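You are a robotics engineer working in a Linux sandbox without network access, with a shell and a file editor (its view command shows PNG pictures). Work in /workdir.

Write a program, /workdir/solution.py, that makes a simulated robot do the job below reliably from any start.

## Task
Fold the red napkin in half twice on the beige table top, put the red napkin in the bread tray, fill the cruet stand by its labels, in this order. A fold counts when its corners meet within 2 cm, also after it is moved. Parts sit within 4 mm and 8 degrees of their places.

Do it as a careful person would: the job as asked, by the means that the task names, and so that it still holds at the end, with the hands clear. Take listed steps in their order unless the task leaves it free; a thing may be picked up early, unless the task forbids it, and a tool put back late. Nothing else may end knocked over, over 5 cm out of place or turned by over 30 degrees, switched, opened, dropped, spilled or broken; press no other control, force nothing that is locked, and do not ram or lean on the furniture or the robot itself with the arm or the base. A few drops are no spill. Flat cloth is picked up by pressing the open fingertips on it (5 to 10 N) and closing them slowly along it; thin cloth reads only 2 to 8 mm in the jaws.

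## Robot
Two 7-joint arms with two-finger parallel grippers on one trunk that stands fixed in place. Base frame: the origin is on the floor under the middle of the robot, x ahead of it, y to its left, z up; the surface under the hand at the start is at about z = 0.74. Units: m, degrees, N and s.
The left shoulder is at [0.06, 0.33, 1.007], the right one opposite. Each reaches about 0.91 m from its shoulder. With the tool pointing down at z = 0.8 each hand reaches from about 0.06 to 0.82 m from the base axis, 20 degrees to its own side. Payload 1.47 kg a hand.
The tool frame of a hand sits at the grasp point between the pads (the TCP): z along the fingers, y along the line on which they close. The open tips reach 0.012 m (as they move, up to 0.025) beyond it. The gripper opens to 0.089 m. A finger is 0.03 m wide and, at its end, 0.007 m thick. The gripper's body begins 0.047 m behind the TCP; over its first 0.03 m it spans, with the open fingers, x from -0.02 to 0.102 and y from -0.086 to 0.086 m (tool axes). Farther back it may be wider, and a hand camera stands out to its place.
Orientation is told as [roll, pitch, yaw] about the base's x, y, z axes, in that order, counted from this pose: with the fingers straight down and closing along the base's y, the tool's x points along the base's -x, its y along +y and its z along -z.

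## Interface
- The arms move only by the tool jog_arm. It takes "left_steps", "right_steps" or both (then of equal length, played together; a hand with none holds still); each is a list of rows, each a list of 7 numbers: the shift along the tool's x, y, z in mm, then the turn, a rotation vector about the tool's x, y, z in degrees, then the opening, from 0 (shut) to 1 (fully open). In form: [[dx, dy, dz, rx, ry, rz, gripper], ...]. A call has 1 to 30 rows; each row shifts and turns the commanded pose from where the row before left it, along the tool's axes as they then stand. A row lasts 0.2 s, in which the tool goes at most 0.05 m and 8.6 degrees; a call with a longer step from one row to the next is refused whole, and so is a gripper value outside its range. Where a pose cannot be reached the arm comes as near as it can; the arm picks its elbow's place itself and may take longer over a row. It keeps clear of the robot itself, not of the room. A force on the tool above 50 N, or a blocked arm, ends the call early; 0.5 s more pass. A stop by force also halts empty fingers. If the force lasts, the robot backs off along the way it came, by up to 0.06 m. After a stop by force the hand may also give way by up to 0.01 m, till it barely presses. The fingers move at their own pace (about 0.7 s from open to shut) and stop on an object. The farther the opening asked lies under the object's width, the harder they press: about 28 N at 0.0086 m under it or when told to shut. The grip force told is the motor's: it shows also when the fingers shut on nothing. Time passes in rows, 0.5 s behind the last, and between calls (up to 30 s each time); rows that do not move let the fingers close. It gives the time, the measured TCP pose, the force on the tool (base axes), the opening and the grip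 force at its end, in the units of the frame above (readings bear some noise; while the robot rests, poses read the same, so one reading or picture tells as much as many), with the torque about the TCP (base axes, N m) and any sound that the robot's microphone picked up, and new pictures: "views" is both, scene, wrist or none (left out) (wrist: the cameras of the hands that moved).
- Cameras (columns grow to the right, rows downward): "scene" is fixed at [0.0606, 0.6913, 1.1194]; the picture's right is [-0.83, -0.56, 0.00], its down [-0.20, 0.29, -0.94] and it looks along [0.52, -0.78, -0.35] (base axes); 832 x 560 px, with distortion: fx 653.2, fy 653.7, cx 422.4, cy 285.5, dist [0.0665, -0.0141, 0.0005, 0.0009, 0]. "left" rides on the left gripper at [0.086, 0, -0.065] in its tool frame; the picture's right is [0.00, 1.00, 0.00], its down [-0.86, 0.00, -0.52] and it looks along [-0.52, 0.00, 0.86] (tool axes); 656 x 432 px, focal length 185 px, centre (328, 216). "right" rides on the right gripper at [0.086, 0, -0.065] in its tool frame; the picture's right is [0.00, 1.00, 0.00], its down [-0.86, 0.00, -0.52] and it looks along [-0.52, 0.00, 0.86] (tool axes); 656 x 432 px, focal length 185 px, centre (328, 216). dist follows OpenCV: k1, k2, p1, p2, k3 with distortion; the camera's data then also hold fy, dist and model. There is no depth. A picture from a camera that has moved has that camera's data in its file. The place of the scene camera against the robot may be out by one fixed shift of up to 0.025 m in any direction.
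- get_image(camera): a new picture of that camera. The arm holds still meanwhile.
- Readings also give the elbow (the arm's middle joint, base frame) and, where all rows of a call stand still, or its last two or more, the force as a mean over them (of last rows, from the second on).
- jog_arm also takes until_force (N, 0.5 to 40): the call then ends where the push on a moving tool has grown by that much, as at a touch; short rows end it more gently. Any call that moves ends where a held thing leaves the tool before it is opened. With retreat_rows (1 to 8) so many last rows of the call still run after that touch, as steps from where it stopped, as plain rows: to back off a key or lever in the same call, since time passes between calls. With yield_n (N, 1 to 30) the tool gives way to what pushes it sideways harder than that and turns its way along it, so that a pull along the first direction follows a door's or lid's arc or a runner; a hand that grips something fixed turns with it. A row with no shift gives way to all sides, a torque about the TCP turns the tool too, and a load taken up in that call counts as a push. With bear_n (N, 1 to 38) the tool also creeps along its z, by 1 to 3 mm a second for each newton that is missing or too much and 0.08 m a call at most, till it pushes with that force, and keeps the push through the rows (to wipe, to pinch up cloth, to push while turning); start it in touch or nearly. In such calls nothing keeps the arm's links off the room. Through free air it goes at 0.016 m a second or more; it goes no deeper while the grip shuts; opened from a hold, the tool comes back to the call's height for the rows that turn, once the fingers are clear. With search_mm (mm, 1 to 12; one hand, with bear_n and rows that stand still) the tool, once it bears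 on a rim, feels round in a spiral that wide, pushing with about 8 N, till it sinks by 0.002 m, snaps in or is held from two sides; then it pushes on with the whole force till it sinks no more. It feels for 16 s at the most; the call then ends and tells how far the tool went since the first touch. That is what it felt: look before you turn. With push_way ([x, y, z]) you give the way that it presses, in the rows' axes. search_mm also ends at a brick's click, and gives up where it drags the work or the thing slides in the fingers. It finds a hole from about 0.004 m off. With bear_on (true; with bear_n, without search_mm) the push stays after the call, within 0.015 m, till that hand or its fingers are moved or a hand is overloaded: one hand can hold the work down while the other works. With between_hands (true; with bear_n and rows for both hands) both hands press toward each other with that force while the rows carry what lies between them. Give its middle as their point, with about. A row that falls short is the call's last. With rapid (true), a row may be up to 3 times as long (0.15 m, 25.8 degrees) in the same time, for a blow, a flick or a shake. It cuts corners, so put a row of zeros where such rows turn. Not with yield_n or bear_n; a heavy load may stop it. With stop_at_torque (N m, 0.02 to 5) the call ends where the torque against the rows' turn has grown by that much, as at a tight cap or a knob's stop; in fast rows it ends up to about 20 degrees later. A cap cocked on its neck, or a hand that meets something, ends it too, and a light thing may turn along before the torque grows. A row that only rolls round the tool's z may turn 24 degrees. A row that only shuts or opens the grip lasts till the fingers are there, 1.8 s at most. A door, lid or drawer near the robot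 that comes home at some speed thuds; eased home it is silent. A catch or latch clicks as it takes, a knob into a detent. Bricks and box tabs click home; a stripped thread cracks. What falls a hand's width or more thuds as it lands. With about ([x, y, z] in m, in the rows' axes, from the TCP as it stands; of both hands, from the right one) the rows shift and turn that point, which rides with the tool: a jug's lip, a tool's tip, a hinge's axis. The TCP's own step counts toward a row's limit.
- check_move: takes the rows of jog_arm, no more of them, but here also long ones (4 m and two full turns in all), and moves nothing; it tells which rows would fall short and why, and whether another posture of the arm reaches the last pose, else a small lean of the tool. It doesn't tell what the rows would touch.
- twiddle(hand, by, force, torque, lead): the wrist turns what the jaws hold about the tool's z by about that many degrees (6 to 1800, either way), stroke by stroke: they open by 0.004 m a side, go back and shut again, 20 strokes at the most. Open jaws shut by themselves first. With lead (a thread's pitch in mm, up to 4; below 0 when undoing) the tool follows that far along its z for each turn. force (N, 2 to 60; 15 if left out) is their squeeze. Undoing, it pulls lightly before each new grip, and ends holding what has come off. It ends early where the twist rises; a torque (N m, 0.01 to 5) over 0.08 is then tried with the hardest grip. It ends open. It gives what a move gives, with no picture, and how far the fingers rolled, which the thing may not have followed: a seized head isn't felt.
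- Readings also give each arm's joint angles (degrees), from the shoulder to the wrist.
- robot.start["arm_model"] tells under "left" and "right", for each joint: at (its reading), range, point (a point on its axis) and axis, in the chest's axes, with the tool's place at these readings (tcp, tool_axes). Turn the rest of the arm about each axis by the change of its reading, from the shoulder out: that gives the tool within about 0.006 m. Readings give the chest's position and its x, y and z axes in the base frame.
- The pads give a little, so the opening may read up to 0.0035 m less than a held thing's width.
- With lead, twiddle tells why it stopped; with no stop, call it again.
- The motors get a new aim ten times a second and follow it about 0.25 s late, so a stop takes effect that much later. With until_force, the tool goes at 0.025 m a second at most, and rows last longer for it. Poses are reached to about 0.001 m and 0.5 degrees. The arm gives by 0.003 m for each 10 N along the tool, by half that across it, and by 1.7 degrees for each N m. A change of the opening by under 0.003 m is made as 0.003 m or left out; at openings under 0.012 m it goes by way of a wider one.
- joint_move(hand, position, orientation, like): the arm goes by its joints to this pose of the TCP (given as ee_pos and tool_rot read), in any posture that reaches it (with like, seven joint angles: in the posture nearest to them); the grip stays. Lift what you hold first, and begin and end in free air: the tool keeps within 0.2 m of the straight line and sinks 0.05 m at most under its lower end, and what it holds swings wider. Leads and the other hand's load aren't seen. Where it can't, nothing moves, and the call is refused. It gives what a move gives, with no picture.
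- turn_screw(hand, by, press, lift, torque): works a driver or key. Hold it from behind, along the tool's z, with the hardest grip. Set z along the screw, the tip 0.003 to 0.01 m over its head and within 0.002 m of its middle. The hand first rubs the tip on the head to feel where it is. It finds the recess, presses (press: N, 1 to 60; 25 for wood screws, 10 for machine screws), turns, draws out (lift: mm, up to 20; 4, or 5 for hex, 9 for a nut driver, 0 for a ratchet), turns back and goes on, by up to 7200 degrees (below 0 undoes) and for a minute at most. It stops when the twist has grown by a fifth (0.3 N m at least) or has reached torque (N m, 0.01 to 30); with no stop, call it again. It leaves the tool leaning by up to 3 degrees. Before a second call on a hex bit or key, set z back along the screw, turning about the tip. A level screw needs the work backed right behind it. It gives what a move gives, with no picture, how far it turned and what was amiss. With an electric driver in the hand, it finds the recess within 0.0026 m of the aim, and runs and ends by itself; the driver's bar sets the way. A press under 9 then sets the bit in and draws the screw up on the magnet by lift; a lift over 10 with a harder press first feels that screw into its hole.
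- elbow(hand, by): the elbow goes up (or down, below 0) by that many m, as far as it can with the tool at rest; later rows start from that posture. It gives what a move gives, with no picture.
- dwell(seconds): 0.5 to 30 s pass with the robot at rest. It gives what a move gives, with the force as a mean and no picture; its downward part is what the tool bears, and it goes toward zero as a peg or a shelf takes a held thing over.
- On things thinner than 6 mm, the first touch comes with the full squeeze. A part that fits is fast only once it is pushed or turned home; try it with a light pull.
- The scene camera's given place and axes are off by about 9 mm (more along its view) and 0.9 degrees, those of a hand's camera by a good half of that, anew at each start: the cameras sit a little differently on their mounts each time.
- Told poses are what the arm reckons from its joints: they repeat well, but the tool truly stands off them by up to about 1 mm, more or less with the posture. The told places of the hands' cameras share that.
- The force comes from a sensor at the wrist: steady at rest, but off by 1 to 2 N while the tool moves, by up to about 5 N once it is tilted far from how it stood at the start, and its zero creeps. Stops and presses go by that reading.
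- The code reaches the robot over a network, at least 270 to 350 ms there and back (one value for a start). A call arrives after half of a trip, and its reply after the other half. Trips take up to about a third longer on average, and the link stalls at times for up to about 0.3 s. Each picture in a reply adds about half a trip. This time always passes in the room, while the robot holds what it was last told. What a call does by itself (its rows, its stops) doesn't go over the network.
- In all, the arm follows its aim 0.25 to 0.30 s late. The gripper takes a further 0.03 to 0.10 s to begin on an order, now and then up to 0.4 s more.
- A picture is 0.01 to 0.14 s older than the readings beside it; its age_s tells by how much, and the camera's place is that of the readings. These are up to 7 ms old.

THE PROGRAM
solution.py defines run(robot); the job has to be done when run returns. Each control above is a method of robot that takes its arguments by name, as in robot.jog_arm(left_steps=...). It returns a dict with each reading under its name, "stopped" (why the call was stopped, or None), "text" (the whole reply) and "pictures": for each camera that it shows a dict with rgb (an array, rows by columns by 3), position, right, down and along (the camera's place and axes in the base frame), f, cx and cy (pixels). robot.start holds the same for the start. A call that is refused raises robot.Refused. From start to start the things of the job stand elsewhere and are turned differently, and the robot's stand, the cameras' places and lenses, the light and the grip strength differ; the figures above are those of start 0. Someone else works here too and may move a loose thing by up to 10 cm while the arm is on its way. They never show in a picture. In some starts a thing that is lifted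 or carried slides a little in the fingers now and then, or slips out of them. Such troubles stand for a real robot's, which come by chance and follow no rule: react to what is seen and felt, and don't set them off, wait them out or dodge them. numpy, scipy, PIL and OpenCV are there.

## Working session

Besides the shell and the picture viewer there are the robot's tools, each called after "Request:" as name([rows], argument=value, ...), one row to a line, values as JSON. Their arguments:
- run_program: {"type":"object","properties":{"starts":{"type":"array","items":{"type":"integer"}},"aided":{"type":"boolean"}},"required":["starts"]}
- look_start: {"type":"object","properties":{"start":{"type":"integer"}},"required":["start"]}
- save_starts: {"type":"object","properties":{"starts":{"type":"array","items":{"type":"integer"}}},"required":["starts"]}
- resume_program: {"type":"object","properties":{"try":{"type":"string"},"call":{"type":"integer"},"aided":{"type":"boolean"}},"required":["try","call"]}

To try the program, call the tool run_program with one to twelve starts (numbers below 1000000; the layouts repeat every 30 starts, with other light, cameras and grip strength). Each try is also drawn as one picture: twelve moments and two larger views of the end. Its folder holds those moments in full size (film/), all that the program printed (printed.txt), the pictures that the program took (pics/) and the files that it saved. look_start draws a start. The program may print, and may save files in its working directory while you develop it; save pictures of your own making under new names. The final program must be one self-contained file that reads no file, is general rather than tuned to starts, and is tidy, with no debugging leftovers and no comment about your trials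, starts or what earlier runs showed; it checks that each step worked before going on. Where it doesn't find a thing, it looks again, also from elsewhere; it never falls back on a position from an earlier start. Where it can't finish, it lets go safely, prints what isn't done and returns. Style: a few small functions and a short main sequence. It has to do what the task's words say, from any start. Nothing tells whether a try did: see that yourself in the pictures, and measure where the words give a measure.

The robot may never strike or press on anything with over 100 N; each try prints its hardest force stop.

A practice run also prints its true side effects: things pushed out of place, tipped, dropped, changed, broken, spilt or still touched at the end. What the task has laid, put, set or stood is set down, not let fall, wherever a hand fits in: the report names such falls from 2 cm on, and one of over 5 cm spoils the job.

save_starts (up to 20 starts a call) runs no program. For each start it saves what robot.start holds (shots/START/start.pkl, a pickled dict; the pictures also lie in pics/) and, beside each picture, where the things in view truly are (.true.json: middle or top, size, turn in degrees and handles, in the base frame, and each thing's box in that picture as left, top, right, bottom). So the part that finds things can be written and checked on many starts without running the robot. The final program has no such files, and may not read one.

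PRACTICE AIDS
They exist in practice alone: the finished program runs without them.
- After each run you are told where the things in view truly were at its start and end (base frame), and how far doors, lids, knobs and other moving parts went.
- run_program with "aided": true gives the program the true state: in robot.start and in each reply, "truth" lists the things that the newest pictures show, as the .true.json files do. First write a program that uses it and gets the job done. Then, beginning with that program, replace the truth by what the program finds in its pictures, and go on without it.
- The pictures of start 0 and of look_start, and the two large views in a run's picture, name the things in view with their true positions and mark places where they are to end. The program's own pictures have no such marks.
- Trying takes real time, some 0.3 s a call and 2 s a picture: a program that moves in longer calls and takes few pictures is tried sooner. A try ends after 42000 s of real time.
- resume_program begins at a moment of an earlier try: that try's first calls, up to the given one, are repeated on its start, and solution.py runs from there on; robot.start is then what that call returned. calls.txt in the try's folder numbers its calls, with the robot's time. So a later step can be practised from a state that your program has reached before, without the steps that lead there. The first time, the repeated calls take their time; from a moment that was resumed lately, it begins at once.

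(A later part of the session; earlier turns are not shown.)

```bash
cd /workdir; cat src/c_find.py src/e_cruets.py; cat w/ed.py; cat w/n9.py
```

```text
# ---------------------------------------------------------------- finding rigid things

SHORT, TALL = 0.062, 0.095
CRUETS = {"salt": SHORT, "pepper": SHORT, "oil": TALL, "vinegar": TALL, "herbs": SHORT}
BODY_COLOURS = {"salt": (-0.14, -0.01, -0.03), "pepper": (-0.85, 0, -0.02), "oil": (-0.5, 0.13, 0.54),
                "vinegar": (-0.75, 0.17, 0.04), "herbs": (-0.68, -0.33, 0.24)}
LABEL_COLOURS = {"salt": (0.01, -0.05, -0.12), "pepper": (-0.4, -0.05, -0.14), "oil": (-0.38, 0.1, 0.78),
                 "vinegar": (-0.33, 0.09, -0.07), "herbs": (-0.18, -0.22, 0.02)}
RING_PITCH, RING_FLOOR, RING_TOP = 0.05, 0.005, 0.025


def edge_score(views, outline):
    """How well outlines follow edges in the views, from 0 to 1; outline(view) gives their points and tangents."""
    total, seen, most = 0, 0, 0
    for view in views:
        points, tangents = outline(view)
        u, v = np.moveaxis(unit(view.project(points + 0.002 * tangents) - view.project(points)), -1, 0)
        uu, uv, vv = np.moveaxis(view.sample(view.slopes, points), -1, 0)
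        along = uu * u * u + 2 * uv * u * v + vv * v * v
        rise = np.maximum(np.sqrt(np.abs(uu + vv - along)) - np.sqrt(np.abs(along)), 0)
        weight = view.sees(points)
        total, seen, most = total + (weight * rise / (rise + 0.08)).sum(-1), seen + weight.sum(-1), points.shape[-2]
    return total / np.maximum(seen, 0.8 * most * min(len(views), 2))


def refine(score, guess, steps):
    """Climb from a guess to the nearest top of score; returns the place and its score."""
    offsets = grid(*[(0, -1, 1, -2, 2)] * len(guess)) * steps
    for scale in (0.5, 0.25, 0.1):
        values = score(guess + scale * offsets)
        guess = guess + scale * offsets[values.argmax()]
    return guess, values.max()


def search(score, middle, reach, steps):
    """The best place within reach of middle, and its score."""
    places = middle + grid(*[np.arange(-r, r + s / 2, s) for r, s in zip(reach, steps)])
    values = np.concatenate([score(places[i:i + 3000]) for i in range(0, len(places), 3000)])
    return max((refine(score, place, steps) for place in places[np.argsort(-values)[:4]]), key=lambda hit: hit[1])


def placed(places, points, directions=False):
    """Points (or directions) of a thing's own frame, for the thing standing at each (x, y, turn)."""
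    turned_points = points @ turned(np.outer(places[:, 2], UP)).mT
    return turned_points if directions else turned_points + np.c_[places[:, :2], np.full(len(places), TABLE_Z)][:, None]


def segments(ends, count):
    """Points and tangents along straight lines."""
    ends = np.array(ends, float)
    points = np.linspace(ends[:, 0], ends[:, 1], count, axis=1)
    return points.reshape(-1, 3), unit(ends[:, 1] - ends[:, 0]).repeat(count, 0)


def circle(centre, radius, count):
    out = np.c_[heading(np.arange(count) * 360 / count), np.zeros(count)]
    return centre + radius * out, np.cross(UP, out)


def find_shape(views, parts, middle, reach, steps):
    """Where a thing with these outline parts stands, as (x, y, turn), and how well it fits there."""
    points, tangents = (np.concatenate(column) for column in zip(*parts))

    def score(places):
        outline = placed(places, points), placed(places, tangents, directions=True)
        return edge_score(views, lambda view: outline)

    return search(score, middle, reach, vec(steps))


def find_table(view):
    """The table's middle, from its near and left edges and the light top within them, and how well it fits there."""
    points, tangents = segments([[(-0.378, 0.34, 0), (-0.378, -0.03, 0)], [(0.1, 0.359, 0), (-0.37, 0.359, 0)]], 25)
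    within = np.concatenate([points + depth * np.cross(UP, tangents) for depth in (0.008, 0.02)])
    dark = np.clip(-2 * view.balance(vec(0.66, 0.05)).colours[..., 0] - 0.4, 0, 1) * view.clear

    def score(places):
        middles = at_height(places, TABLE_Z)[:, None]
        return edge_score([view], lambda _: (middles + points, tangents)) - 2 * view.sample(dark, middles + within).mean(1)

    return search(score, vec(0.63, 0.02), (0.14, 0.14), vec(0.003, 0.003))


def find_tray(views, middle, reach):
    sides = [[turned(turn * UP) @ (0.115, y, 0.035) for y in (-0.09, 0.09)] for turn in range(0, 360, 90)]
    return find_shape(views, [segments(sides, 8)], middle, reach, (0.005, 0.005, 3))


def tray_box(tray):
    return box(vec(tray[:2], TABLE_Z), (0.1, 0.1, 0.018), (0, 0, tray[2]), 0.018)


def slots(stand, x=0.0, z=RING_FLOOR):
    """The five places along the stand, from left to right."""
    return placed(stand[None], np.array([(x, RING_PITCH * (2 - i), z) for i in range(5)]))[0]


def find_stand(views, middle, reach):
    """The stand's middle ring and its turn, from the rims of the rings and the frames of the labels."""
    parts = []
    for y in RING_PITCH * np.arange(-2, 3):
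        parts.append(circle(vec(0, y, RING_TOP), 0.0185, 8))
        parts.append(segments([[(x, y - 0.014, 0.004), (x, y + 0.014, 0.004)] for x in (-0.0265, -0.0405)], 2))
        parts.append(segments([[(-0.03, y + s, 0.004), (-0.037, y + s, 0.004)] for s in (-0.022, 0.022)], 2))
    return find_shape(views, parts, middle, reach, (0.003, 0.003, 1.5))


def read_labels(views, stand):
    """Which ring belongs to each cruet, from the colours of the labels."""
    points = slots(stand, -0.0335, 0.004)[:, None] + np.outer(np.linspace(-0.017, 0.017, 9), vec(heading(stand[2] + 90), 0))
    seen = np.concatenate([view.sees(points) for view in views], 1)
    colours = np.concatenate([view.sample(view.colours, points) for view in views], 1)
    misfit = [(likeness(colours, colour) * seen).sum(1) / np.maximum(seen.sum(1), 1) for colour in LABEL_COLOURS.values()]
    return dict(zip(LABEL_COLOURS, linear_sum_assignment(misfit, maximize=True)[1]))


def likeness(colours, colour):
    return np.exp(-0.5 * norm((colours - colour) / (vec(0.33, 0.07, 0.09) + vec(0, 0.2, 0.2) * np.abs(colour))) ** 2)


def cap_outline(feet, height, wider=0.0):
    """Points and tangents round the caps of cruets that stand with their feet at these points."""
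    points, tangents = circle((height - 0.0045) * UP, (0.0135 if height == SHORT else 0.0085) + wider, 12)
    return feet[:, None] + points, tangents


def cap_contrast(view, feet, height, margin):
    """How much cooler in colour than its surroundings the place of each cap is, from -1 to 1."""
    inner, outer = (view.sample(view.warmth, cap_outline(feet, height, wider)[0]) for wider in (-margin, margin))
    return np.tanh((outer - inner) / 0.12).mean(1)


def cap_fit(view, feet, height):
    """How well a cap seen from close by fits at each place."""
    rim, beside = (edge_score([view], lambda _: cap_outline(feet, height, wider)) for wider in (0, 0.003))
    return cap_contrast(view, feet, height, 0.0015) + rim - 0.5 * beside


def cruet_signs(views, feet, name):
    """How well the cap, the sides and the colour of a cruet show at each place; near views count most."""
    values, weights, height = [], [], CRUETS[name]
    for view in views:
        towards = unit(view.position - feet - 0.04 * UP) * (1, 1, 0)
        levels, across = np.outer(vec(0.28, 0.43, 0.58) * height, UP), 0.0155 * np.cross(UP, unit(towards))
        front = (feet + 0.014 * unit(towards))[:, None] + levels
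        sides = np.concatenate([(feet + side * across)[:, None] + levels for side in (-1, 1)], 1)
        values.append([cap_contrast(view, feet, height, 0.003), edge_score([view], lambda _: (sides, UP)),
                       likeness(view.sample(view.colours, front), BODY_COLOURS[name]).mean(1)])
        slant = view.sees(front).all(1) * np.clip(4 * norm(towards) - 0.5, 0, 1)
        weights.append(np.minimum(0.33 / norm(view.position - feet), 1) ** 2
                       * [view.sees(cap_outline(feet, height, 0.003)[0]).all(1), slant, slant])
    return (np.array(values) * weights).sum(0) / np.maximum(np.sum(weights, 0), 1)


def find_cruets(views, table, stand, rings, tray):
    """The feet of the cruets that stand upright on the table or, partly hidden, in the stand."""
    feet = at_height(table + grid(np.arange(-0.37, 0.22, 0.004), np.arange(-0.35, 0.355, 0.004)), TABLE_Z)
    free = (norm(feet[:, None] - slots(stand)).min(1) > 0.032) & (distance_to(feet + 0.018 * UP, [tray_box(tray)]) > 0.004)
    feet = np.concatenate([feet[free], slots(stand)])
    scores, found = {}, {}
    for name in CRUETS:
        cap, sides, colour = cruet_signs(views, feet, name)
        scores[name] = (1.3 * cap + 0.55 * sides + 0.4 * colour) * np.minimum(colour + 0.6, 1)
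        scores[name][rings[name] - 5] += 0.21
    while scores:
        name = max(scores, key=lambda name: scores[name].max())
        score = scores.pop(name)
        log('  cruet', name, feet[score.argmax()], round(score.max(), 2))
        if score.max() > 0.75:
            found[name] = feet[score.argmax()]
            scores = {other: score * (norm(feet - found[name]) > 0.028) for other, score in scores.items()}
    return found


# ---------------------------------------------------------------- the scene

class Scene:
    """Where things were last seen: the stand and the tray as (x, y, turn), the cruets by their feet."""

    def __init__(self, views, table):
        self.table, self.spread = table, spread_place(table)
        for reach in (0.03, 0.12):
            self.stand, stand_fit = find_stand(views, vec(table + (0.05, 0.03), 0), (reach, reach, 8))
            if stand_fit > 0.42:
                break
        self.tray, tray_fit = find_tray(views, vec(table + (-0.19, -0.15), 0), (0.1, 0.12, 45))
        self.tray[2] = wrap(self.tray[2], 0, 90)
        self.rings = read_labels(views, self.stand)
        self.cruets = find_cruets(views, table, self.stand, self.rings, self.tray)
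        self.cloth = cloth_box(views, table)
        self.sure = stand_fit > 0.35 and tray_fit > 0.4
        log('SCENE', self.stand, round(stand_fit, 2), self.tray, round(tray_fit, 2), list(map(int, self.rings.values()))); compare(self)

    def slot(self, name):
        return slots(self.stand)[self.rings[name]]

    def waiting(self):
        """The cruets that are not in their rings."""
        return [name for name in CRUETS if name not in self.cruets or norm(self.cruets[name] - self.slot(name)) > 0.02]

    def obstacles(self, *but):
        things = {name: box(foot, (0.004, 0.004, CRUETS[name] - 0.01), rounding=0.013) for name, foot in self.cruets.items()}
        things["rings"] = box(vec(self.stand[:2], TABLE_Z), (0.022, 0.122, RING_TOP), (0, 0, self.stand[2]))
        things["plate"] = box(slots(self.stand, -0.009, 0)[2], (0.034, 0.128, 0.004), (0, 0, self.stand[2]))
        things["tray"] = tray_box(self.tray)
        return furniture(self.table) + [thing for name, thing in things.items() if name not in but]


def find_bearings(rig):
    """Calibrate both hands' cameras and find the table."""
    first = {hand: rig.robot.start["pictures"][hand] for hand in HANDS}
    for y in (0.22, 0.3, 0.14):
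        rig.travel("left", vec(0.4, y, 1.1, 90, 0, 0))
        rig.mounts["left"] = calibrate([first["left"], rig.picture("left")], rig.pose("left")[:3], rig.tool("left"))
        table, fit = find_table(rig.look("left"))
        log('TABLE', table, round(fit, 2), TRUTH.get('beige table top', {}).get('top'))
        if fit > 0.45:
            break
    else:
        raise Failed("the table is not in sight")
    rig.table = table
    rig.travel("right", vec(rig.table + (-0.07, 0), 1.0, -90, 0, 0))
    rig.mounts["right"] = calibrate([first["right"], rig.picture("right")], rig.pose("right")[:3], rig.tool("right"))


def survey(rig):
    """Look the table over with both hands, and again from elsewhere if something is not found."""
    views = []
    rig.robot.tag = f'survey{rig.robot.calls}'
    for x, stations in ((-0.07, [(0.25, 0), (0.12, -0.1), (0, -0.19)]), (-0.17, [(0.05, -0.15), (0.25, 0.03)])):
        for station in stations:
            poses = {hand: arm.in_reach(vec(rig.table + (x, y), 1.0, 90 * arm.sign, 0, 0))
                     for (hand, arm), y in zip(rig.arms.items(), station)}
            if not views:
                rig.travel_both(poses)
            rig.move({hand: dict(to=poses[hand], opening=OPEN) for hand in HANDS})
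            views += [rig.look(hand).balance(rig.table) for hand in HANDS]
        scene = Scene(views, rig.table)
        if scene.sure and len(scene.cruets) == len(CRUETS):
            break
    if not scene.sure:
        raise Failed("the cruet stand or the bread tray is not in sight")
    return scene


# ---------------------------------------------------------------- moving cruets

GRIP_HEIGHT, LOOK_Z, TRAVEL_Z, WIDE, LOOSE = 0.047, 0.87, 0.93, 0.046, 0.040
Carry = namedtuple("Carry", "merit name hand tilt posture pick_spin place_spin")


def hold_pose(foot, spin, tilt):
    """Hand poses that hold an upright cruet with its foot at this point."""
    spin = np.asarray(spin)[..., None]
    pose = np.concatenate([foot + 0 * spin, spin, tilt * heading(spin[..., 0])], -1)
    pose[..., :3] += GRIP_HEIGHT * UP - 0.008 * tool_axes(pose)[..., 2]
    return pose


def holds_at(arm, foot, tilt, opening, boxes):
    """Spins for holding a cruet there, and by spin and elbow swing their merits and the postures above."""
    offsets, swings = np.arange(-135, 136, 15), [0] if arm.sign > 0 else [0, -20, -40]
    spins, (offset, swing) = bearing(foot[:2] - arm.shoulder[:2]) + offsets, grid(offsets, swings).T
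    poses = hold_pose(foot, spins.repeat(len(swings)), tilt)
    (low, low_ok), (high, high_ok) = (arm.inverse(poses + rise * np.eye(6)[2], swing) for rise in (0, TRAVEL_Z - poses[0, 2]))
    room = arm.clearance(np.linspace(low, high, 4).reshape(-1, 7), opening, boxes).reshape(4, -1).min(0)
    merit = np.minimum(room, 0.015) - 1e-4 * abs(tilt) - 1e-5 * np.abs(offset) - 3e-5 * np.abs(swing)
    return spins, np.where(low_ok & high_ok, merit, -1).reshape(len(spins), -1), high.reshape(len(spins), -1, 7)


def plan_carry(rig, scene, name, source, target):
    """The roomiest way for one hand to take a cruet from source to target."""
    plans, boxes = [Carry(-1, name, *[None] * 5)], scene.obstacles(name, "rings", "plate")
    for (hand, arm), tilt in itertools.product(rig.arms.items(), (0, 15, 28, 40)):
        if norm(np.array([source, target])[:, :2] - arm.shoulder[:2]).max() < 0.73 + 0.004 * tilt and max(plan.merit for plan in plans) < 0.014 - 1e-4 * tilt:
            pick_spins, pick, postures = holds_at(arm, source, tilt, WIDE, boxes)
            place_spins, place, _ = holds_at(arm, target, tilt, LOOSE, boxes)
            turn = np.abs(pick_spins[:, None] - place_spins)[..., None]
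            merits = (0.9 * np.minimum(pick[:, None], place) + 0.1 * np.maximum(pick[:, None], place)
                      - 1e-5 * turn - 5e-4 * np.maximum(turn * tilt / 40 - 70, 0))
            i, j, swing = np.unravel_index(merits.argmax(), merits.shape)
            plans.append(Carry(merits.max(), name, hand, tilt, postures[i, swing], pick_spins[i], place_spins[j]))
    return max(plans, key=lambda plan: plan.merit)


def plan_parking(rig, scene, name, near, suits):
    """A plan and a target for moving a cruet to a free place that suits, as near to a point as may be."""
    spots = at_height(scene.table + grid(np.arange(-0.335, 0.09, 0.02), np.arange(-0.32, 0.33, 0.02)), TABLE_Z)
    spots = spots[suits(spots)]
    liking = np.minimum(distance_to(spots + 0.015 * UP, scene.obstacles(name) + scene.cloth), 0.055) - 0.04 * norm(spots - near)
    options = []
    while len(options) < 6 and not any(plan.merit > 0.005 for plan, _ in options):
        spot = spots[liking.argmax()]
        options.append((plan_carry(rig, scene, name, scene.cruets[name], spot), spot))
        liking[norm(spots - spot) < 0.05] = -1
    return max(options, key=lambda option: option[0].merit)


def low_way(arm, scene, plan, source, target, spins):
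    """Hand poses that carry a cruet from source to target, round or just over what stands between."""
    share, lifts = np.linspace(0, 1, 14)[:, None], vec(0.016, 0.042, 0.055, 0.085, 0.115)
    bends = at_height(grid(*[np.arange(-0.6, 0.61, 0.15)] * 2), 0)[:, None]
    tracks = source + share * (target - source) + share * (1 - share) * bends
    feet = tracks + lifts[:, None, None, None] * UP
    poses = hold_pose(feet, np.linspace(*spins, 14) + 0 * feet[..., 0], plan.tilt)
    boxes = scene.obstacles(plan.name) + scene.cloth
    room = np.minimum(room_for(*hand_balls(poses[..., :3], tool_axes(poses), 0.032), boxes),
                      room_for(feet[..., None, :] + np.outer((0.01, 0.04), UP), 0.019, boxes))
    level = maximum_filter1d(np.argmax((room > 0.006) | (lifts == lifts[-1])[:, None, None], 0), 3)
    off_table = (np.abs(tracks - vec(scene.table, TABLE_Z)) > (0.35, 0.34, 1)).any((1, 2))
    cost = (norm(np.diff(tracks, axis=1)) * (0.02 + lifts[level[:, 1:]])).sum(1) + off_table
    ways = [poses[level[k], k, range(14)] for k in np.argsort(cost)[:20]] + [poses[-1, len(bends) // 2]]
    for way in ways:
        joints, reached = arm.inverse(way, plan.posture[2])
        if reached.all() and arm.clearance(joints, 0.032, furniture(scene.table)).min() > 0:
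            break
    log('  way', (way[:, 2] - TABLE_Z - GRIP_HEIGHT).round(2))
    return way


def holding(rig, hand):
    return 0.026 < rig.width(hand) < 0.036


def pick_up(rig, scene, plan):
    """Take a close look at a cruet and grip it; returns its foot, or None if it is not there."""
    hand, foot = plan.hand, scene.cruets[plan.name]
    rig.go_to(hand, plan.posture)
    rig.move({hand: dict(to=hold_pose(foot, plan.pick_spin, plan.tilt), z=LOOK_Z, opening=OPEN)})
    rig.robot.tag = plan.name + '-low'
    view = rig.look(hand)
    place, fit = search(lambda places: cap_fit(view, at_height(places, foot[2]), CRUETS[plan.name]),
                        foot[:2], (0.01, 0.01), vec(0.002, 0.002))
    log('  low', round(fit, 2), err(plan.name, place))
    if fit < 0.7:
        return None
    foot = at_height(place, foot[2])
    pose = hold_pose(foot, plan.pick_spin, plan.tilt)
    if (rig.move({hand: [dict(to=pose[:2], opening=WIDE, rows=2), dict(z=foot[2] + CRUETS[plan.name] + 0.02, rows=2)]})
            or rig.move({hand: dict(to=pose)}, until_force=4)):
        return None
    rig.move({hand: dict(opening=0)})
    return foot if holding(rig, hand) else None


def set_down(rig, hand, pose, in_ring):
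    """Lower the held cruet until it stands; where it lands on the ring's rim, lift it and try again close by."""
    if rig.pose(hand)[2] > pose[2] + 0.055:
        rig.move({hand: dict(to=pose, by=(0, 0, 0.05))}, step=0.02)
    for shift in [vec(0, 0), *0.0025 * heading(np.arange(0, 360, 60)), *0.0045 * heading(np.arange(0, 360, 45))]:
        rig.move({hand: [dict(to=pose[:2] + shift), dict(z=pose[2] - 0.008)]}, until_force=3, step=0.004)
        gap = rig.pose(hand)[2] - pose[2]
        log('  down dz', shift, round(gap, 4), rig.width(hand))
        if not (in_ring and holding(rig, hand) and 0.0145 < gap < 0.0215):
            break
        rig.move({hand: dict(by=(0, 0, 0.006))})
    return holding(rig, hand) and gap < (0.0145 if in_ring else 0.04)


def look_at_stand(rig, scene, hand):
    """Find the stand anew from close by, with the hand that is to fill it."""
    rig.travel(hand, vec(scene.stand[:2] + (-0.1, 0.04 * rig.arms[hand].sign), 0.9, 0, 12, 0))
    rig.robot.tag = 'stand'
    stand, fit = find_stand([rig.look(hand)], scene.stand, (0.015, 0.015, 6))
    log('  stand', stand, round(fit, 2), err('stand', stand[:2] - 0.009 * heading(stand[2])))
    seated = [name for name in CRUETS if name not in scene.waiting()]
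    scene.stand = stand
    scene.cruets.update({name: scene.slot(name) for name in seated})
    return fit > 0.3


def move_cruet(rig, scene, plan, spot=None):
    """Carry a cruet to a spot on the table, or else into its ring; tells whether it stands there now."""
    log('MOVE', plan.name, plan.hand, plan.tilt, round(plan.merit, 3), 'spins', round(plan.pick_spin), round(plan.place_spin), spot, 't', rig.reading['time'])
    hand, done = plan.hand, False
    rig.rest(other_hand(hand))
    if spot is None and not look_at_stand(rig, scene, hand):
        return False
    target = scene.slot(plan.name) if spot is None else spot
    if (source := pick_up(rig, scene, plan)) is not None:
        way = low_way(rig.arms[hand], scene, plan, source, target, (plan.pick_spin, plan.place_spin))
        if not rig.move({hand: [dict(to=pose) for pose in way]}, step=0.03):
            done = set_down(rig, hand, hold_pose(target, plan.place_spin, plan.tilt), spot is None)
        if not done and holding(rig, hand):
            put_back(rig, scene, plan, source)
    rig.move({hand: dict(opening=max(LOOSE, rig.width(hand)))})
    rig.move({hand: [dict(z=LOOK_Z + 0.01, rows=4), dict(z=TRAVEL_Z, opening=OPEN)]})
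    scene.cruets[plan.name] = target
    peek(rig, plan.name + '-done', hand); log('  END', done, err(plan.name, target))
    return done


def put_back(rig, scene, plan, source):
    """Return the held cruet to where it came from."""
    pose = hold_pose(source, plan.pick_spin, plan.tilt)
    log('  PUT BACK')
    here = rig.pose(plan.hand)
    way = hold_pose(np.linspace(at_height(here, TABLE_Z), source, 8) + 0.12 * UP, np.linspace(here[3], pose[3], 8), plan.tilt)
    rig.move({plan.hand: [dict(to=stop) for stop in way]}, step=0.03)
    set_down(rig, plan.hand, pose, source[2] > TABLE_Z + 0.002)


def out_of_the_way(scene, name, feet):
    """Whether a cruet there leaves room for working the napkin."""
    zone = box(vec(scene.table + (-0.17, 0.16), TABLE_Z), (0.2, 0.2, 1))
    return distance_to(feet, [zone]) > (0.03 if CRUETS[name] == SHORT else 0.08)


def make_room(rig, scene):
    """Set aside the cruets that stand where the napkin is to be folded."""
    for _ in range(8):
        options = [plan_parking(rig, scene, name, foot, lambda spots: out_of_the_way(scene, name, spots + (-0.003, 0.025, 0)))
                   for name, foot in scene.cruets.items() if not out_of_the_way(scene, name, foot)]
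        plan, spot = max(options, key=lambda option: option[0].merit, default=(None, None))
        if plan is None or plan.merit < -0.004:
            break
        if not move_cruet(rig, scene, plan, spot):
            scene = survey(rig)
    return scene


def next_carry(rig, scene, relayed):
    """The next cruet to move, the short ones first; one that no hand can bring to its ring goes to a spot in front."""
    options, front = [], vec(scene.stand[:2] - (0.15, 0), TABLE_Z)
    for name in sorted((name for name in scene.waiting() if name in scene.cruets), key=CRUETS.get):
        options.append((plan_carry(rig, scene, name, scene.cruets[name], scene.slot(name)), None))
        if options[-1][0].merit < 0 and name not in relayed:
            options.append(plan_parking(rig, scene, name, front, lambda spots: spots[:, 0] < scene.stand[0] - 0.08))
        if options[-1][0].merit > 0:
            break
    plan, spot = max(options, key=lambda option: option[0].merit, default=(None, None))
    if plan is None or plan.merit < -0.025:
        raise Failed("out of sight or reach: " + ", ".join(scene.waiting()))
    return plan, spot


def fill_stand(rig):
    """Put each cruet in the ring with its label, and check the stand with a last survey."""
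    scene, relayed, setbacks = survey(rig), [], 0
    while scene.waiting():
        if setbacks > 6:
            raise Failed("not in the stand: " + ", ".join(scene.waiting()))
        plan, spot = next_carry(rig, scene, relayed)
        done = move_cruet(rig, scene, plan, spot)
        if done and spot is not None:
            relayed.append(plan.name)
        if not done or not scene.waiting():
            scene, setbacks = survey(rig), setbacks + 1
def sub(f,a,b,n=1):
    f='/workdir/src/'+f; s=open(f).read(); assert a in s,(f,a); open(f,'w').write(s.replace(a,b,n))
def cut(f,a,b,new=''):
    f='/workdir/src/'+f; s=open(f).read(); i=s.index(a); j=s.index(b,i) if b else len(s); open(f,'w').write(s[:i]+new+s[j:])
# dry run of the cloth steps with a kinematic stand-in
__name__='x'; exec(open('w/n6.py').read())
def log(*a): pass
peek=nap=say=log; START=0; TRUTH={}; _t0=time.time(); ROUNDS=1
class Fake(Rig):
    calls=0
    def __init__(s,st):
        s.arms={h:Arm(st,h) for h in HANDS}; s.opening=dict.fromkeys(HANDS,OPEN); s.p={}; s.scene=None; s.bad=[]; s.robot=s; s.w=.05; s.reading=__import__('collections').defaultdict(int)
    def pose(s,h): return s.p[h].copy()
    def rest(s,h): s.p[h]=vec(.141,-.283,1.3,-60,0,0)
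    def width(s,h): return s.w
    def travel(s,h,p): s.p[h]=p
    def joints(s,h): return np.zeros(7)
    def look(s,h): return None
    picture=look
    def move(s,ways,step=.04,**o):
        ways={h:w if isinstance(w,list) else [w] for h,w in ways.items()}
        for pts in itertools.zip_longest(*ways.values(),fillvalue={}):
            a=dict(s.p)
            if 'opening' in pts[0]: s.w=max(pts[0]['opening'],.004)
            for h,p in zip(ways,pts): s.p[h]=waypoint(vec(s.p[h],0),p)[:6]
            for f in (.5,1):
                P={h:a[h]+f*(s.p[h]-a[h]) for h in HANDS}
                for h in ways:
                    arm=s.arms[h]; q,ok=arm.inverse(P[h][None],0); c=arm.clearance(q,.04,furniture(s.scene.table))[0]
                    e=norm(arm.forward(q)[0][0]-P[h][:3]); c2=room_for(*hand_balls(P[h][:3],tool_axes(P[h]),min(s.w,.088)),s.scene.obstacles())
                    if (not ok[0] and (e>.004 or q[0,3]<22)) or c<0 or c2<0: s.bad.append((h[0],(P[h]-vec(s.scene.table,0,0,0,0)).round(2).tolist(),'q',q[0,[3,5,6]].round().tolist(),'e%.0f c%.0f %.0f'%(1e3*e,1e3*c,1e3*c2)))
                    if P[h][2]<.772 and f==1 and o.get('bear_n') and abs(tool_axes(P[h])[2,1])>.08: s.bad.append((h[0],'unlevel',P[h].round(2).tolist()))
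                (l,r),(rr,_)=(hand_balls(P[h][:3],tool_axes(P[h]),.04) for h in HANDS); g=(norm(l[:,None]-rr)-r[:,None]-r).min()
                if g<.02: s.bad.append(('gap',round(float(g),3),P['left'].round(2).tolist(),P['right'].round(2).tolist()))
Real=Napkin
class Shape(Napkin):
    def __init__(s,c,a,b,turn):
        k=c+np.array([(-a,-b),(a,-b),(a,b),(-a,b),(-a,-b)])/2@np.array([heading(turn),heading(turn+90)])
        s.outline=np.concatenate([np.linspace(p,q,int(norm(p-q)/.002),endpoint=False) for p,q in zip(k,k[1:])]); s.area=a*b/SIDE**2
if len(sys.argv)>2: exec(open('w/%s.py'%sys.argv[2]).read())
def Napkin(*a): return AFTER
def free_corners(rig,place,way):
    u=unit(rig.p['left'][:2]-rig.p['right'][:2]); h=.161
    return np.array([place+.14*way+h*u,place+.14*way-h*u])
def overhang(*a): return 0
VAR={}
def find_tray(v,m,r): return m,1
seen=set()
for s in eval(sys.argv[1]):
    th=L[s]; st=load(f'shots/{s}/start.pkl'); rig=Fake(st); rig.sc=sc=rig.scene=mk(th); rig.out=[]; T=sc.table; sc.spread=spread_place(T)
    if tuple(T) in seen and len(sys.argv)<4: continue
    seen.add(tuple(T)); make_room(rig,sc)
    def home(): rig.p=lookouts(rig,spread_place(T))
    def rep(t):
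        if rig.bad: print('  ',t,len(rig.bad),*rig.bad[0], '...',*(rig.bad[-1] if len(rig.bad)>1 else ()))
        rig.bad=[]
    print(s,T,(sc.tray[:2]-T).round(2))
    sq=Shape(spread_place(T),.322,.322,0); ends=norm(sq.corners()[:,None]-sq.outline).argmin(1)
    for side in ():
        ch,inw=hem_spots(sq,*ends[[side,side-3]],1); plan=plan_pinches(rig,sc,ch); home()
        if plan: shake_out(rig,sc,*plan,inw); rig.move({h:dict(to=p) for h,p in lookouts(rig,spread_place(T)).items()}); rep('H%d'%side)
        else: print('   H%d infeasible'%side)
    home(); hem=first_fold(rig,sc,sq); print('   F1','LR'[int(hem[1]<0)]); rep('F1')
    mid=hem_place(T,hem)-.08*hem; half=Shape(mid,.325,.16,FOLD_LINE); AFTER=Shape(T+SECOND_FOLD_AT+.075*heading(25),.15,.155,FOLD_LINE)
    look=lambda *a: half; hem_gaps=lambda *a: vec(0,0); corner_gap=lambda *a: 0
    home(); held=pinch_middle(rig,sc,hem,1); rep('mid')
    fold,op=second_fold(rig,sc,*held); rep('F2')
    ways=np.array([op,left_of(op)*np.sign(left_of(op)@hem)]); rig.move({h:dict(z=.9) for h in HANDS}); rig.rest('right')
    def setc(mid,ways): TRUTH['red napkin']=dict(own_corners=[vec(mid+(.078-b,.078)@ways,.745).tolist() for b in (.025,0,0,.01)])
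    def trim(): rig.bad=[b for b in rig.bad if b[1]=='unlevel' or b[0]=='gap' or int(b[-1].split()[1][1:])<0 or int(b[-1].split()[0][1:])>4]
    setc(fold+.08*op,ways); nudges(rig,sc,ways,TABLE_Z,'F2',4); touch(rig,fold+.2*op,TABLE_Z,'t'); rep('nudge')
    rig.move({'left':dict(to=vec(fold+.03*op,.97,0,0,0),opening=OPEN)}); way=heading(sc.tray[2]-90); slide(rig,fold+.08*op,sc.tray[:2]-.25*way,wrap(bearing(way)-bearing(-op))); rep('slide')
    ways=ways@turned((sc.tray[2]+90-bearing(ways[0]))*UP)[:2,:2].T
    for _ in range(2):
        AFTER=Shape(sc.tray[:2]-.25*way,.155,.15,sc.tray[2]); into_tray(rig,sc,ways); trim(); rep('in')
        setc(sc.tray[:2],ways); nudges(rig,sc,ways,TABLE_Z+.004,'F2',3); trim(); rep('nudgeT')
        AFTER=Shape(sc.tray[:2],.155,.15,sc.tray[2]); out_of_tray(rig,sc,ways); trim(); rep('out')
        setc(sc.tray[:2]-.26*way,ways); nudges(rig,sc,ways,TABLE_Z,'F2',2); rep('nudgeO')
```

```bash
cd /workdir; cat w/h2.py | head -40; python3 w/h2.py '033*' | cut -c1-220 | head -60
```

```text
import sys,glob,re,numpy as np,ast
np.set_printoptions(precision=0,suppress=True,linewidth=200)
def U(v): return v/np.linalg.norm(v)
def f(a): return re.sub(r'\[ +','[',re.sub(r'(\d)\. *',r'\1 ',str(a))).replace(' ]',']')
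for r in sorted(sum((glob.glob('runs/'+p) for p in sys.argv[1:]),[])):
    out=[]; T=None; P={}; W={}; on=False
    for l in open(r+'/log.txt'):
        m=re.match(r'#\d+ t[\d.]+ wall\d+ (\S+) (left|right) \[(.*?)\].* w ([\d.-]+)',l)
        if m: P[m.group(2)]=np.array(m.group(3).split(),float)[:3]*1000; W[m.group(2)]=float(m.group(4))*1000
        if l.startswith('MID'):
            on=True; pl=ast.literal_eval(l[l.index('{'):]); P={h:np.array(p[:3])*1000 for h,p in pl.items()}; hs=1 if 'MID left' in l else -1
            ax=U((P['left']-P['right'])*(1,1,0))*hs; a=np.array((ax[1],-ax[0],0))*hs; mid=(P['left']+P['right'])/2
            if T is not None: out.append(f'\n{r[5:8]}/{r[-3:]} {"L" if hs>0 else "R"} pre'+f(np.array([-(c[B[0]]-mid)@a-(c[B[1]]-mid)@a,(c[B[0]]-c[B[1]])@ax])))
        if l.startswith('ROUND') and not l.startswith('ROUND F') or l.startswith('tray'): on=False
        m=re.match(r'  NAP (\w*) ?(\[\[.*\]\])',l)
        if not m: continue
        c=np.array(ast.literal_eval(m.group(2)))*1000; tag=m.group(1)
        if tag=='half': T=sorted(np.argsort(c[:,2])[2:],key=lambda i:c[i,0]); B=sorted(np.argsort(c[:,2])[:2],key=lambda i:c[i,0])
        if not on or T is None: continue
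        ax=U((P['left']-P['right'])*(1,1,0))*hs; a=np.array((ax[1],-ax[0],0))*hs; mid=(P['left']+P['right'])/2
        if tag in('pinched','mid'): out.append(tag[:3]+f(np.array([-(c[B[0]]-mid)@a-(c[B[1]]-mid)@a,(c[B[0]]-c[B[1]])@ax]))+(f' w{W["left"]:.1f},{W["right"]:.1f}' if tag=='pinched' else ''))
        if tag=='hang' and ' hang' not in ' '.join(out[-3:]) and out[-1].startswith('mid'): d=c[B[0]]-c[B[1]]; out.append('hang'+f(np.array([-d[2],d@ax,d@a])))
        if tag.startswith('lay'): d=c[B[0]]-c[B[1]]; out.append(tag[3:]+f(np.array([d@a,d@ax])))
    print(' '.join(out),end='')

033/722 R pre[6 13] pin[-5 34] w3.2,3.2 mid[-4 35] hang[-4 34 -9] A[-7 30]
033/723 L pre[9 -11] pin[8 -13] w2.9,2.9 mid[3 -7] hang[-2 -8 -34] A[-2 -10]
033/725 L pre[11 -10] pin[8 -10] w10.0,3.2
033/727 L pre[16 -11] pin[24 -12] w1.9,1.9 mid[28 -9] hang[20 -15 -33] A[6 -13]
033/728 L pre[17 -9] pin[22 -1] w3.5,2.7 mid[22 4] hang[25 2 -12] A[0 2]
033/731 R pre[-24 8] pin[-15 8] w2.9,10.1 
033/731 R pre[-19 5] pin[-17 6] w2.9,10.1 
033/731 L pre[15 -6] pin[16 -3] w10.1,2.9 
033/731 L pre[20 -9] pin[19 -3] w10.1,2.9
033/733 R pre[4 12] pin[-1 26] w3.2,9.9 
033/733 R pre[4 13] pin[4 18] w2.9,9.9
033/735 L pre[8 0] pin[20 -17] w2.4,2.4 mid[20 -14] hang[23 -25 -6] A[17 -25]
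033/743 R pre[8 13] pin[-2 40] w3.2,2.5 mid[4 38] hang[8 33 -45] A[1 35]
033/747 R pre[-1 14] pin[4 10] w2.8,3.2 mid[3 11] hang[-1 10 -1] A[-1 8]
```

```bash
cd /workdir; cat w/h1.py; python3 w/h1.py '033*' | cut -c1-170 | head -150
```

```text
import sys,glob,re,numpy as np,ast
np.set_printoptions(precision=0,suppress=True,linewidth=200)
def f(a): return re.sub(r'\[ +','[',re.sub(r'(\d)\. *',r'\1 ',str(a))).replace(' ]',']')
for r in sorted(glob.glob('runs/'+sys.argv[1])):
    out=[];prev=None;g=''
    for l in open(r+'/log.txt'):
        l=l.rstrip()
        if l.startswith('ROUND'): p=l.split(); out.append(f'{"" if p[1]!="0" else chr(10)+"  "}R{p[1]}:{float(p[5]):.2f}')
        if l.startswith('TOUCH'): out.append(l)
        if l.startswith('HEMGAPS'): out.append(l)
        if l.startswith('  GRAZE'): g='dz'+l.split()[3]+' Fz'+re.search(r'F \[.*?, .*?, (.*?)\]',l).group(1)
        if l.startswith('  PIN'): g='dz'+l.split()[2]
        if 'Error' in l or 'Failed:' in l: out.append(l[:80])
        if 'STOP' in l and 'as was asked' not in l: out.append(l[:90])
        m=re.match(r'ST (\w+) (\d+) (\[\[.*?\]\]) ?(.*)',l)
        if not m: continue
        tag,mm,c,rest=m.groups(); c=np.array(ast.literal_eval(c))[:,:2]
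        if tag=='hem0': prev=c; continue
        if tag=='hem1':
            t=int(rest[-1]); b={0:1,3:2}[t]; out.append(f'\n    hem {rest} {g}: T-B {f(prev[t]-prev[b])} dT{f(c[t]-prev[t])} dB{f(c[b]-prev[b])}')
        elif tag=='nudged': out.append(f'\n       nudge {rest.rsplit(" ",1)[0]} {g}: moved '+''.join(f(x) for x in c-prev)+f' -> {mm}')
        elif tag in ('over','laid','hang','laidout') and len(sys.argv)<3: out.append(f'{tag}{mm}'+(' '+rest if rest else ''))
        else: out.append(f'\n    {tag}({mm}) '+''.join(f(x-c[1]) for x in c[[0,2,3]])+' '+rest)
        prev=c
    print(r[5:],' '.join(out))
033_start722 
  R0:0.22 R1:0.34 R2:0.66 R3:0.99 R4:1.00 RF1:0.50 HEMGAPS [0.009 0.001] 
    F2(33) [-1 -1][-7 30][-23 1]  
       nudge G 4 [-6.0, 16.0] dz0.8 Fz-0.2: moved [-9 19][-8 18][-11 16][-7 14] -> 33 
       nudge G 3 [-6.0, 12.0] dz1.3 Fz2.9: moved [-5 13][-6 12][-8 13][-7 12] -> 33 
       nudge G 6 [-6.0, 12.0] dz-0.3 Fz0.0: moved [-1 1][0 0][0 0][0 0] -> 33 TOUCH table 1.1 [-0.6, -0.2, 2.9] 
    slid(32) [-2 1][-7 30][-24 2]  
    gripped(32) [-9 4][-7 31][-24 3] ('along', 0.03, 0.011) 0.0015 over32 laid28 stroke True 
    tray(28) [-17 17][-3 29][-11 24]  
       nudge P 2.5 [8.0, 0.0] dz2.7: moved [7 0][-1 -1][1 1][1 1] -> 30 TOUCH traycloth 3.2 [0.2, -0.8, 2.4] 
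    grippedT(31) [-17 16][-3 31][-10 25] ('along', 0.04, 0.011) 0.0084 hang167 laidout121 
    out(121) [83 38][-20 88][67 101]  
  R0:0.16 R1:0.33 R2:0.60 R3:0.70 R4:0.88 <run_path>.Failed: wall cap
033_start723 
  R0:0.19 R1:0.56 R2:0.98 
    hem G 1.5 [9.0, 4.0] 3 dz0.1 Fz0.8: T-B [-9 -8] dT[4 3] dB[5 2] 
    hem G 2.5 [9.0, 4.0] 3 dz-0.6 Fz-0.1: T-B [-10 -7] dT[2 1] dB[0 1] RF1:0.50 HEMGAPS [-0.002  0.006] 
    F2(22) [-18 -8][-2 -10][-9 -13]  
       nudge G 3 [11.0, 2.0] dz0.9 Fz2.2: moved [9 2][9 2][9 3][9 1] -> 20 
       nudge G 6 [10.0, 1.0] dz-0.5 Fz-0.3: moved [3 0][0 0][0 0][0 0] -> 18 
       nudge P 2.5 [6.0, 0.0] dz2.9: moved [6 -1][1 -1][0 -1][1 0] -> 16 TOUCH table 0.7 [-0.7, 0.7, 2.3] 
    slid(16) [-10 -9][-2 -10][-8 -14]  
    gripped(15) [-11 -9][0 -9][-7 -14] ('along', 0.04, 0.006) 0.0017 over34 laid32 stroke True 
    tray(32) [-25 -19][-1 -9][-15 -6]  
       nudge G 1.5 [19.0, 14.0] dz2.1 Fz1.9: moved [19 15][19 12][19 13][18 13] -> 30 
       nudge P 5.5 [16.0, 0.0] dz24.5: moved [-2 -2][-2 -2][-3 -2][-2 -2] -> 30 
       nudge G 4.5 [18.0, 12.0] dz0.0 Fz-0.2: moved [14 10][2 2][3 2][3 2] -> 16 TOUCH traycloth 2.6 [0.5, -0.3, 2.0] 
    grippedT(23) [-22 -9][-1 -9][-15 -6] ('along', 0.04, 0.011) 0.002 hang193 laidout114 
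    out(119) [59 -39][-33 29][16 -21]  
  R0:0.16 R1:0.22 R2:0.33 R3:0.56 R4:0.76 <run_path>.Failed: wall cap
033_start725 
  R0:0.28 R1:0.55 R2:0.94 R2s:1.00 R3:1.04 
    hem G 0.5 [4.0, 9.0] 3 dz2.0 Fz5.0: T-B [-5 -13] dT[6 10] dB[5 9] 
    hem G 1.5 [4.0, 8.0] 3 dz1.1 Fz2.4: T-B [-4 -12] dT[4 9] dB[4 9] RF1:0.52 HEMGAPS [0.012 0.006] RF1:0.51 HEMGAPS [0.049 0.008] 
  R0:0.51 R1:0.42 R2:0.43 R3:0.94 R3s:0.95 R4:0.95 R5:0.96 R5s:0.99 R6:1.03 
    hem G 2.5 [14.0, 43.0] 0 dz0.4 Fz0.7: T-B [-15 -52] dT[8 36] dB[3 32] 
    hem G 0.5 [10.0, 44.0] 0 dz1.2 Fz3.6: T-B [-10 -48] dT[6 45] dB[-11 19] RF1:0.50 HEMGAPS [0.044 0.024] 
  R0:0.50 <run_path>.Failed: wall cap
033_start727 
  R0:0.21 R1:0.48 R2:0.97 R3:1.00 
  R0:0.88 R1:0.88 R2:0.89 R3:0.99 R3s:1.00 
    hem G 2.5 [-1.0, 45.0] 3 dz0.1 Fz0.0: T-B [1 -51] dT[1 45] dB[11 43] 
    hem G 0.5 [9.0, 44.0] 3 dz1.9 Fz1.8: T-B [-9 -49] dT[11 46] dB[18 44] RF1:0.49 HEMGAPS [ 0.028 -0.002] 
    F2(60) [-7 -7][7 -14][-3 -60]  
       nudge P 5.5 [5.0, 0.0] dz2.6: moved [3 -1][1 0][0 -2][-1 -1] -> 61 
       nudge G 4.5 [4.0, -23.0] dz0.1 Fz0.4: moved [4 -19][7 -23][5 -23][1 -22] -> 62 
       nudge G 4 [4.0, -26.0] dz0.4 Fz0.3: moved [9 -27][8 -26][6 -27][0 -25] -> 62 TOUCH table 1.7 [-0.1, 1.1, 2.4]   #211 t463.0 STOP stopped in row 3 (left hand): the 
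    slid(62) [-4 -7][7 -16][-2 -62]  
    gripped(63) [-9 -5][8 -17][-4 -63] ('along', 0.04, 0.006) 0.0019 over52 laid67 stroke True 
    tray(69) [-57 23][2 -13][-61 -28]  
       nudge G 3 [29.0, -20.0] dz1.5 Fz1.7: moved [33 -16][4 -16][2 -11][18 -16] -> 56 
       nudge G 6 [17.0, -31.0] dz0.4 Fz-0.1: moved [23 -30][0 -20][-2 -19][10 -25] -> 60 
       nudge G 2.5 [-2.0, -30.0] dz2.1 Fz2.7: moved [3 -27][0 -30][-7 -34][-1 -25] -> 60 
       nudge G 1.5 [-5.0, -30.0] dz2.5 Fz3.2: moved [-6 -45][0 -30][-2 -30][1 -24] -> 47 TOUCH traycloth 5.2 [0.8, 0.7, 2.7] 
    grippedT(62) [-25 45][-10 -9][-44 -13] ('along', 0.04, 0.011) 0.0024 hang98 laidout62 
    out(60) [-27 54][16 11][-31 31]  
       nudge P 5.5 [34.0, 0.0] dz0.5: moved [12 2][0 0][1 0][3 -2] -> 57 
       nudge G 4.5 [18.0, -30.0] dz-0.1 Fz1.1: moved [20 -30][14 -25][15 -30][18 -30] -> 53 
       nudge P 4 [18.0, 0.0] dz0.9: moved [15 -1][6 -1][5 -1][10 -3] -> 51 
    gripped(62) [-9 61][18 5][-19 25] ('along', 0.04, 0.011) 0.0061 over70 laid152 stroke True 
    tray(149) [-84 123][-7 21][-46 35]  
  R0:0.22 <run_path>.Failed: wall cap
033_start728 
  R0:0.21 R1:0.45 R2:0.56 R3:0.77 R4:0.99 
    hem G 0.5 [-3.0, 45.0] 3 dz2.0 Fz4.4: T-B [4 -59] dT[1 44] dB[9 44] 
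    hem G 1.5 [4.0, 45.0] 3 dz1.2 Fz2.5: T-B [-4 -59] dT[6 44] dB[14 44] RF1:0.47 HEMGAPS [ 0.034 -0.001] 
  R0:0.47 R1:0.36 R2:0.52 R3:0.49 R4:0.64 R5:0.95 R6:0.96 
    hem G 2.5 [-6.0, 45.0] 3 dz0.1 Fz3.3: T-B [6 -51] dT[-3 48] dB[5 48] 
    hem G 0.5 [3.0, 45.0] 3 dz2.1 Fz5.3: T-B [-2 -51] dT[4 46] dB[12 45] RF1:0.51 HEMGAPS [0.025 0.01 ] 
    F2(40) [-9 -6][-2 2][-34 14]  
       nudge G 4.5 [2.0, 13.0] dz0.1 Fz0.5: moved [4 15][4 12][-1 11][1 11] -> 40 
       nudge G 4 [3.0, 10.0] dz0.0 Fz1.3: moved [1 9][2 10][2 10][2 9] -> 39 
       nudge G 3 [3.0, 9.0] dz0.9 Fz2.9: moved [1 8][1 9][2 8][1 9] -> 39 TOUCH table 0.8 [-0.9, 0.6, 2.1] 
    slid(39) [-11 -2][-7 2][-36 15]  
    gripped(38) [-15 -1][-6 3][-34 16] ('along', 0.04, 0.011) 0.0019 over54 laid54 stroke True 
    tray(54) [-25 7][27 -4][-4 -13]  
       nudge G 6 [34.0, -10.0] dz0.2 Fz-0.5: moved [8 -4][2 -1][1 0][0 0] -> 48 
       nudge P 2.5 [36.0, 0.0] dz2.5: moved [28 -3][25 -3][9 -1][21 -4] -> 35 
       nudge G 1.5 [19.0, -11.0] dz2.2 Fz3.3: moved [14 -12][10 -10][0 -1][8 -8] -> 29 TOUCH traycloth 2.9 [-0.2, 0.9, 2.3] 
    grippedT(27) [-19 5][0 5][-13 -14] ('along', 0.04, 0.011) 0.0019 hang152 laidout78 
    out(80) [24 72][-43 49][15 48]  <run_path>.Failed: wall cap
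033_start729 
  R0:0.32 R1:0.33 R2:0.37 R3:0.55 R4:0.49 R5:0.64 R6:1.03 
    hem G 1.5 [5.0, -7.0] 0 dz0.9 Fz2.2: T-B [-5 4] dT[3 -6] dB[5 -5] 
    hem G 2.5 [6.0, -7.0] 0 dz-0.2 Fz1.7: T-B [-7 3] dT[5 -6] dB[5 -7] 
    hem G 0.5 [-3.0, 45.0] 3 dz3.2 Fz5.0: T-B [3 -57] dT[0 46] dB[9 46] 
    hem G 1.5 [5.0, 45.0] 3 dz1.8 Fz3.7: T-B [-6 -57] dT[7 47] dB[15 44] RF1:0.53 HEMGAPS [0.032 0.   ] 
  R0:0.53 R1:0.46 R2:0.57 R3:1.02 
    hem G 2.5 [0.0, 27.0] 0 dz0.4 Fz0.7: T-B [0 -31] dT[-2 26] dB[-5 25] 
    hem G 0.5 [-4.0, 25.0] 0 dz1.7 Fz2.4: T-B [3 -30] dT[-5 26] dB[-8 26] 
    hem G 1.5 [-1.0, 26.0] 3 dz2.1 Fz2.7: T-B [1 -30] dT[0 27] dB[2 27] 
    hem G 2.5 [1.0, 26.0] 3 dz1.1 Fz3.7: T-B [-1 -30] dT[2 26] dB[4 25] RF1:0.53 HEMGAPS [0.05  0.006] 
  R0:0.53 R1:1.00 <run_path>.Failed: wall cap
033_start731 
  R0:0.21 R1:0.53 R2:0.99 
    hem G 0.5 [4.0, 12.0] 0 dz1.2 Fz3.2: T-B [-4 -16] dT[3 10] dB[1 11] 
    hem G 1.5 [2.0, 13.0] 0 dz0.5 Fz1.8: T-B [-2 -17] dT[0 13] dB[0 9] 
    hem G 2.5 [25.0, -0.0] 3 dz0.6 Fz0.7: T-B [-25 -3] dT[10 -2] dB[10 -5] 
    hem G 0.5 [25.0, -4.0] 3 dz2.1 Fz4.8: T-B [-25 0] dT[9 3] dB[8 -2] RF1:0.50 HEMGAPS [0.007 0.007] RF1:0.50 HEMGAPS [-0.006  0.002] 
  R0:0.50 R1:0.46 R2:0.38 R3:0.82 R4:1.02 RF1:0.53 HEMGAPS [0.008 0.006] RF1:0.51 HEMGAPS [0.007 0.007] 
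  R0:0.50 R1:0.44 <run_path>.Failed: wall cap
033_start733 
  R0:0.20 R1:0.28   #60 t132.1 STOP stopped in row 9 (left hand): the held thing left the tool; the commande R2:0.30 R3:0.40 R4:0.60 R5:0.72 R6:1.02 
    hem G 2.5 [7.0, 9.0] 3 dz0.4 Fz0.7: T-B [-7 -13] dT[5 9] dB[6 7] 
    hem G 0.5 [8.0, 8.0] 3 dz2.0 Fz6.3: T-B [-8 -11] dT[3 5] dB[4 6] RF1:0.51 HEMGAPS [0.008 0.003] RF1:0.51 HEMGAPS [0.01  0.004] 
  R0:0.51 R1:0.47 R2:0.53 R3:0.54 R4:0.81 <run_path>.Failed: wall cap
033_start735 
  R0:0.20 R1:0.32 R2:0.34 R3:0.34 R4:0.34 R5:0.35 R6:0.35 R7:0.35 R8:0.35 R9:0.35 R10:0.34 R11:0.77 R12:1.03 
    hem G 1.5 [7.0, 5.0] 3 dz1.7 Fz2.1: T-B [-7 -9] dT[5 5] dB[5 3] RF1:0.51 HEMGAPS [0.007 0.006] 
    F2(30) [0 -19][16 -25][4 -21]  
       nudge G 4.5 [9.0, 7.0] dz0.4 Fz0.4: moved [3 5][1 1][2 1][2 1] -> 31 
       nudge P 4 [6.0, 0.0] dz1.4: moved [1 -1][0 0][0 -1][-1 -1] -> 31 TOUCH table 0.6 [0.8, 1.5, 3.0] 
    slid(31) [1 -16][16 -26][4 -21]  
    gripped(31) [-7 -15][18 -25][6 -22] ('along', 0.04, 0.006) 0.0015 over37 laid49 stroke True 
    tray(50) [-35 -12][13 -25][-2 -24]  
       nudge G 3 [35.0, -1.0] dz1.2 Fz3.2: moved [30 1][37 -8][24 -8][36 -6] -> 48 
       nudge G 6 [34.0, -10.0] dz0.0 Fz1.0: moved [27 -11][0 -4][0 -1][2 -1] -> 33 TOUCH traycloth 3.0 [-0.1, 0.4, 3.0] 
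    grippedT(35) [-31 -10][0 -24][-4 -21] ('along', 0.04, 0.011) 0.0029 hang105 laidout131 
    out(132) [-70 72][0 0][-30 -53]  
  R0:0.19 <run_path>.Failed: wall cap
033_start739 
  R0:0.22 R1:0.40 R2:0.47   #48 t122.6 STOP stopped in row 10 (left hand): the held thing left the tool; the command R3:0.24 R4:0.74 R5:0.71 R6:0.76 R7:0.99 R7s:1.00 R8:1
033_start743 
  R0:0.20 R1:0.41 R2:0.63 R3:0.63   #69 t178.3 STOP stopped in row 14 (left hand): the held thing left the tool; the command R4:0.27 R5:0.76 R6:0.92 R6s:0.95 R7:0.98 R7s:
    F2(38) [4 -4][2 34][-9 27]  
       nudge G 4 [-10.0, 21.0] dz0.0 Fz1.1: moved [-12 22][-12 21][-18 21][-16 19] -> 38 
       nudge G 3 [-11.0, 20.0] dz0.6 Fz2.7: moved [-11 23][-11 23][-15 21][-15 20] -> 37 
       nudge G 6 [-10.0, 19.0] dz-0.3 Fz0.2: moved [-2 1][0 0][0 0][0 1] -> 36 TOUCH table 0.6 [-0.4, -0.6, 2.2] 
    slid(37) [2 -3][1 34][-10 27]  
    gripped(36) [1 -2][2 34][-9 28] ('along', 0.04, 0.006) 0.0029 over40 laid32 stroke True 
    tray(33) [-5 7][2 33][-1 29]  
       nudge G 2.5 [0.0, 10.0] dz1.0 Fz1.4: moved [-1 12][0 11][-2 13][-2 12] -> 34 
       nudge G 1.5 [-1.0, 10.0] dz1.7 Fz3.0: moved [-2 9][-2 11][-3 9][-3 9] -> 33 
       nudge G 5.5 [-1.0, 10.0] dz0.1 Fz0.4: moved [0 1][0 0][0 0][0 0] -> 33 
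       nudge G 4.5 [-1.0, 9.0] dz-0.6 Fz0.9: moved [-2 9][-2 9][-2 5][-2 9] -> 30 TOUCH traycloth 2.7 [-0.8, 0.6, 2.7] 
    grippedT(31) [-7 6][-2 30][-5 27] ('along', 0.04, 0.011) 0.0029 hang113 laidout59 
    out(59) [-7 22][10 -24][-27 -33]  
       nudge P 4 [8.0, 0.0] dz1.3: moved [5 5][3 0][1 2][1 1] -> 64 
       nudge G 3 [5.0, -35.0] dz1.0 Fz3.8: moved [12 -35][7 -38][4 -39][3 -31] -> 64 
       nudge G 6 [-2.0, -35.0] dz0.4 Fz0.2: moved [6 -38][0 -36][-6 -35][-5 -27] -> 62 
    gripped(62) [-1 36][3 -22][-34 -16] ('along', 0.04, 0.011) 0.0029 over62 laid84 stroke True 
    tray(86) [-18 27][23 -49][15 -37]  
       nudge P 2.5 [33.0, 0.0] dz0.4: moved [29 1][21 -7][6 -7][4 -3] -> 85 
       nudge G 1.5 [7.0, -34.0] dz1.3 Fz1.4: moved [10 -33][9 -37][1 -33][4 -32] -> 84 
       nudge G 5.5 [1.0, -35.0] dz0.9 Fz0.0: moved [9 -28][4 -22][-3 -17][0 -16] -> 73 
       nudge G 4.5 [-2.0, -35.0] dz-0.6 Fz0.8: moved [11 -25][0 -32][-13 -32][-8 -33] -> 85 <run_path>.Failed: the napkin is not in sight
033_start747 
  R0:0.16 R1:0.48 R2:1.01 
    hem G 1.5 [-2.0, 10.0] 0 dz1.1 Fz2.0: T-B [2 -15] dT[-3 11] dB[-5 8] 
    hem G 2.5 [-3.0, 9.0] 0 dz0.3 Fz0.3: T-B [4 -12] dT[-3 4] dB[0 0] RF1:0.51 HEMGAPS [0.005 0.005] 
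```

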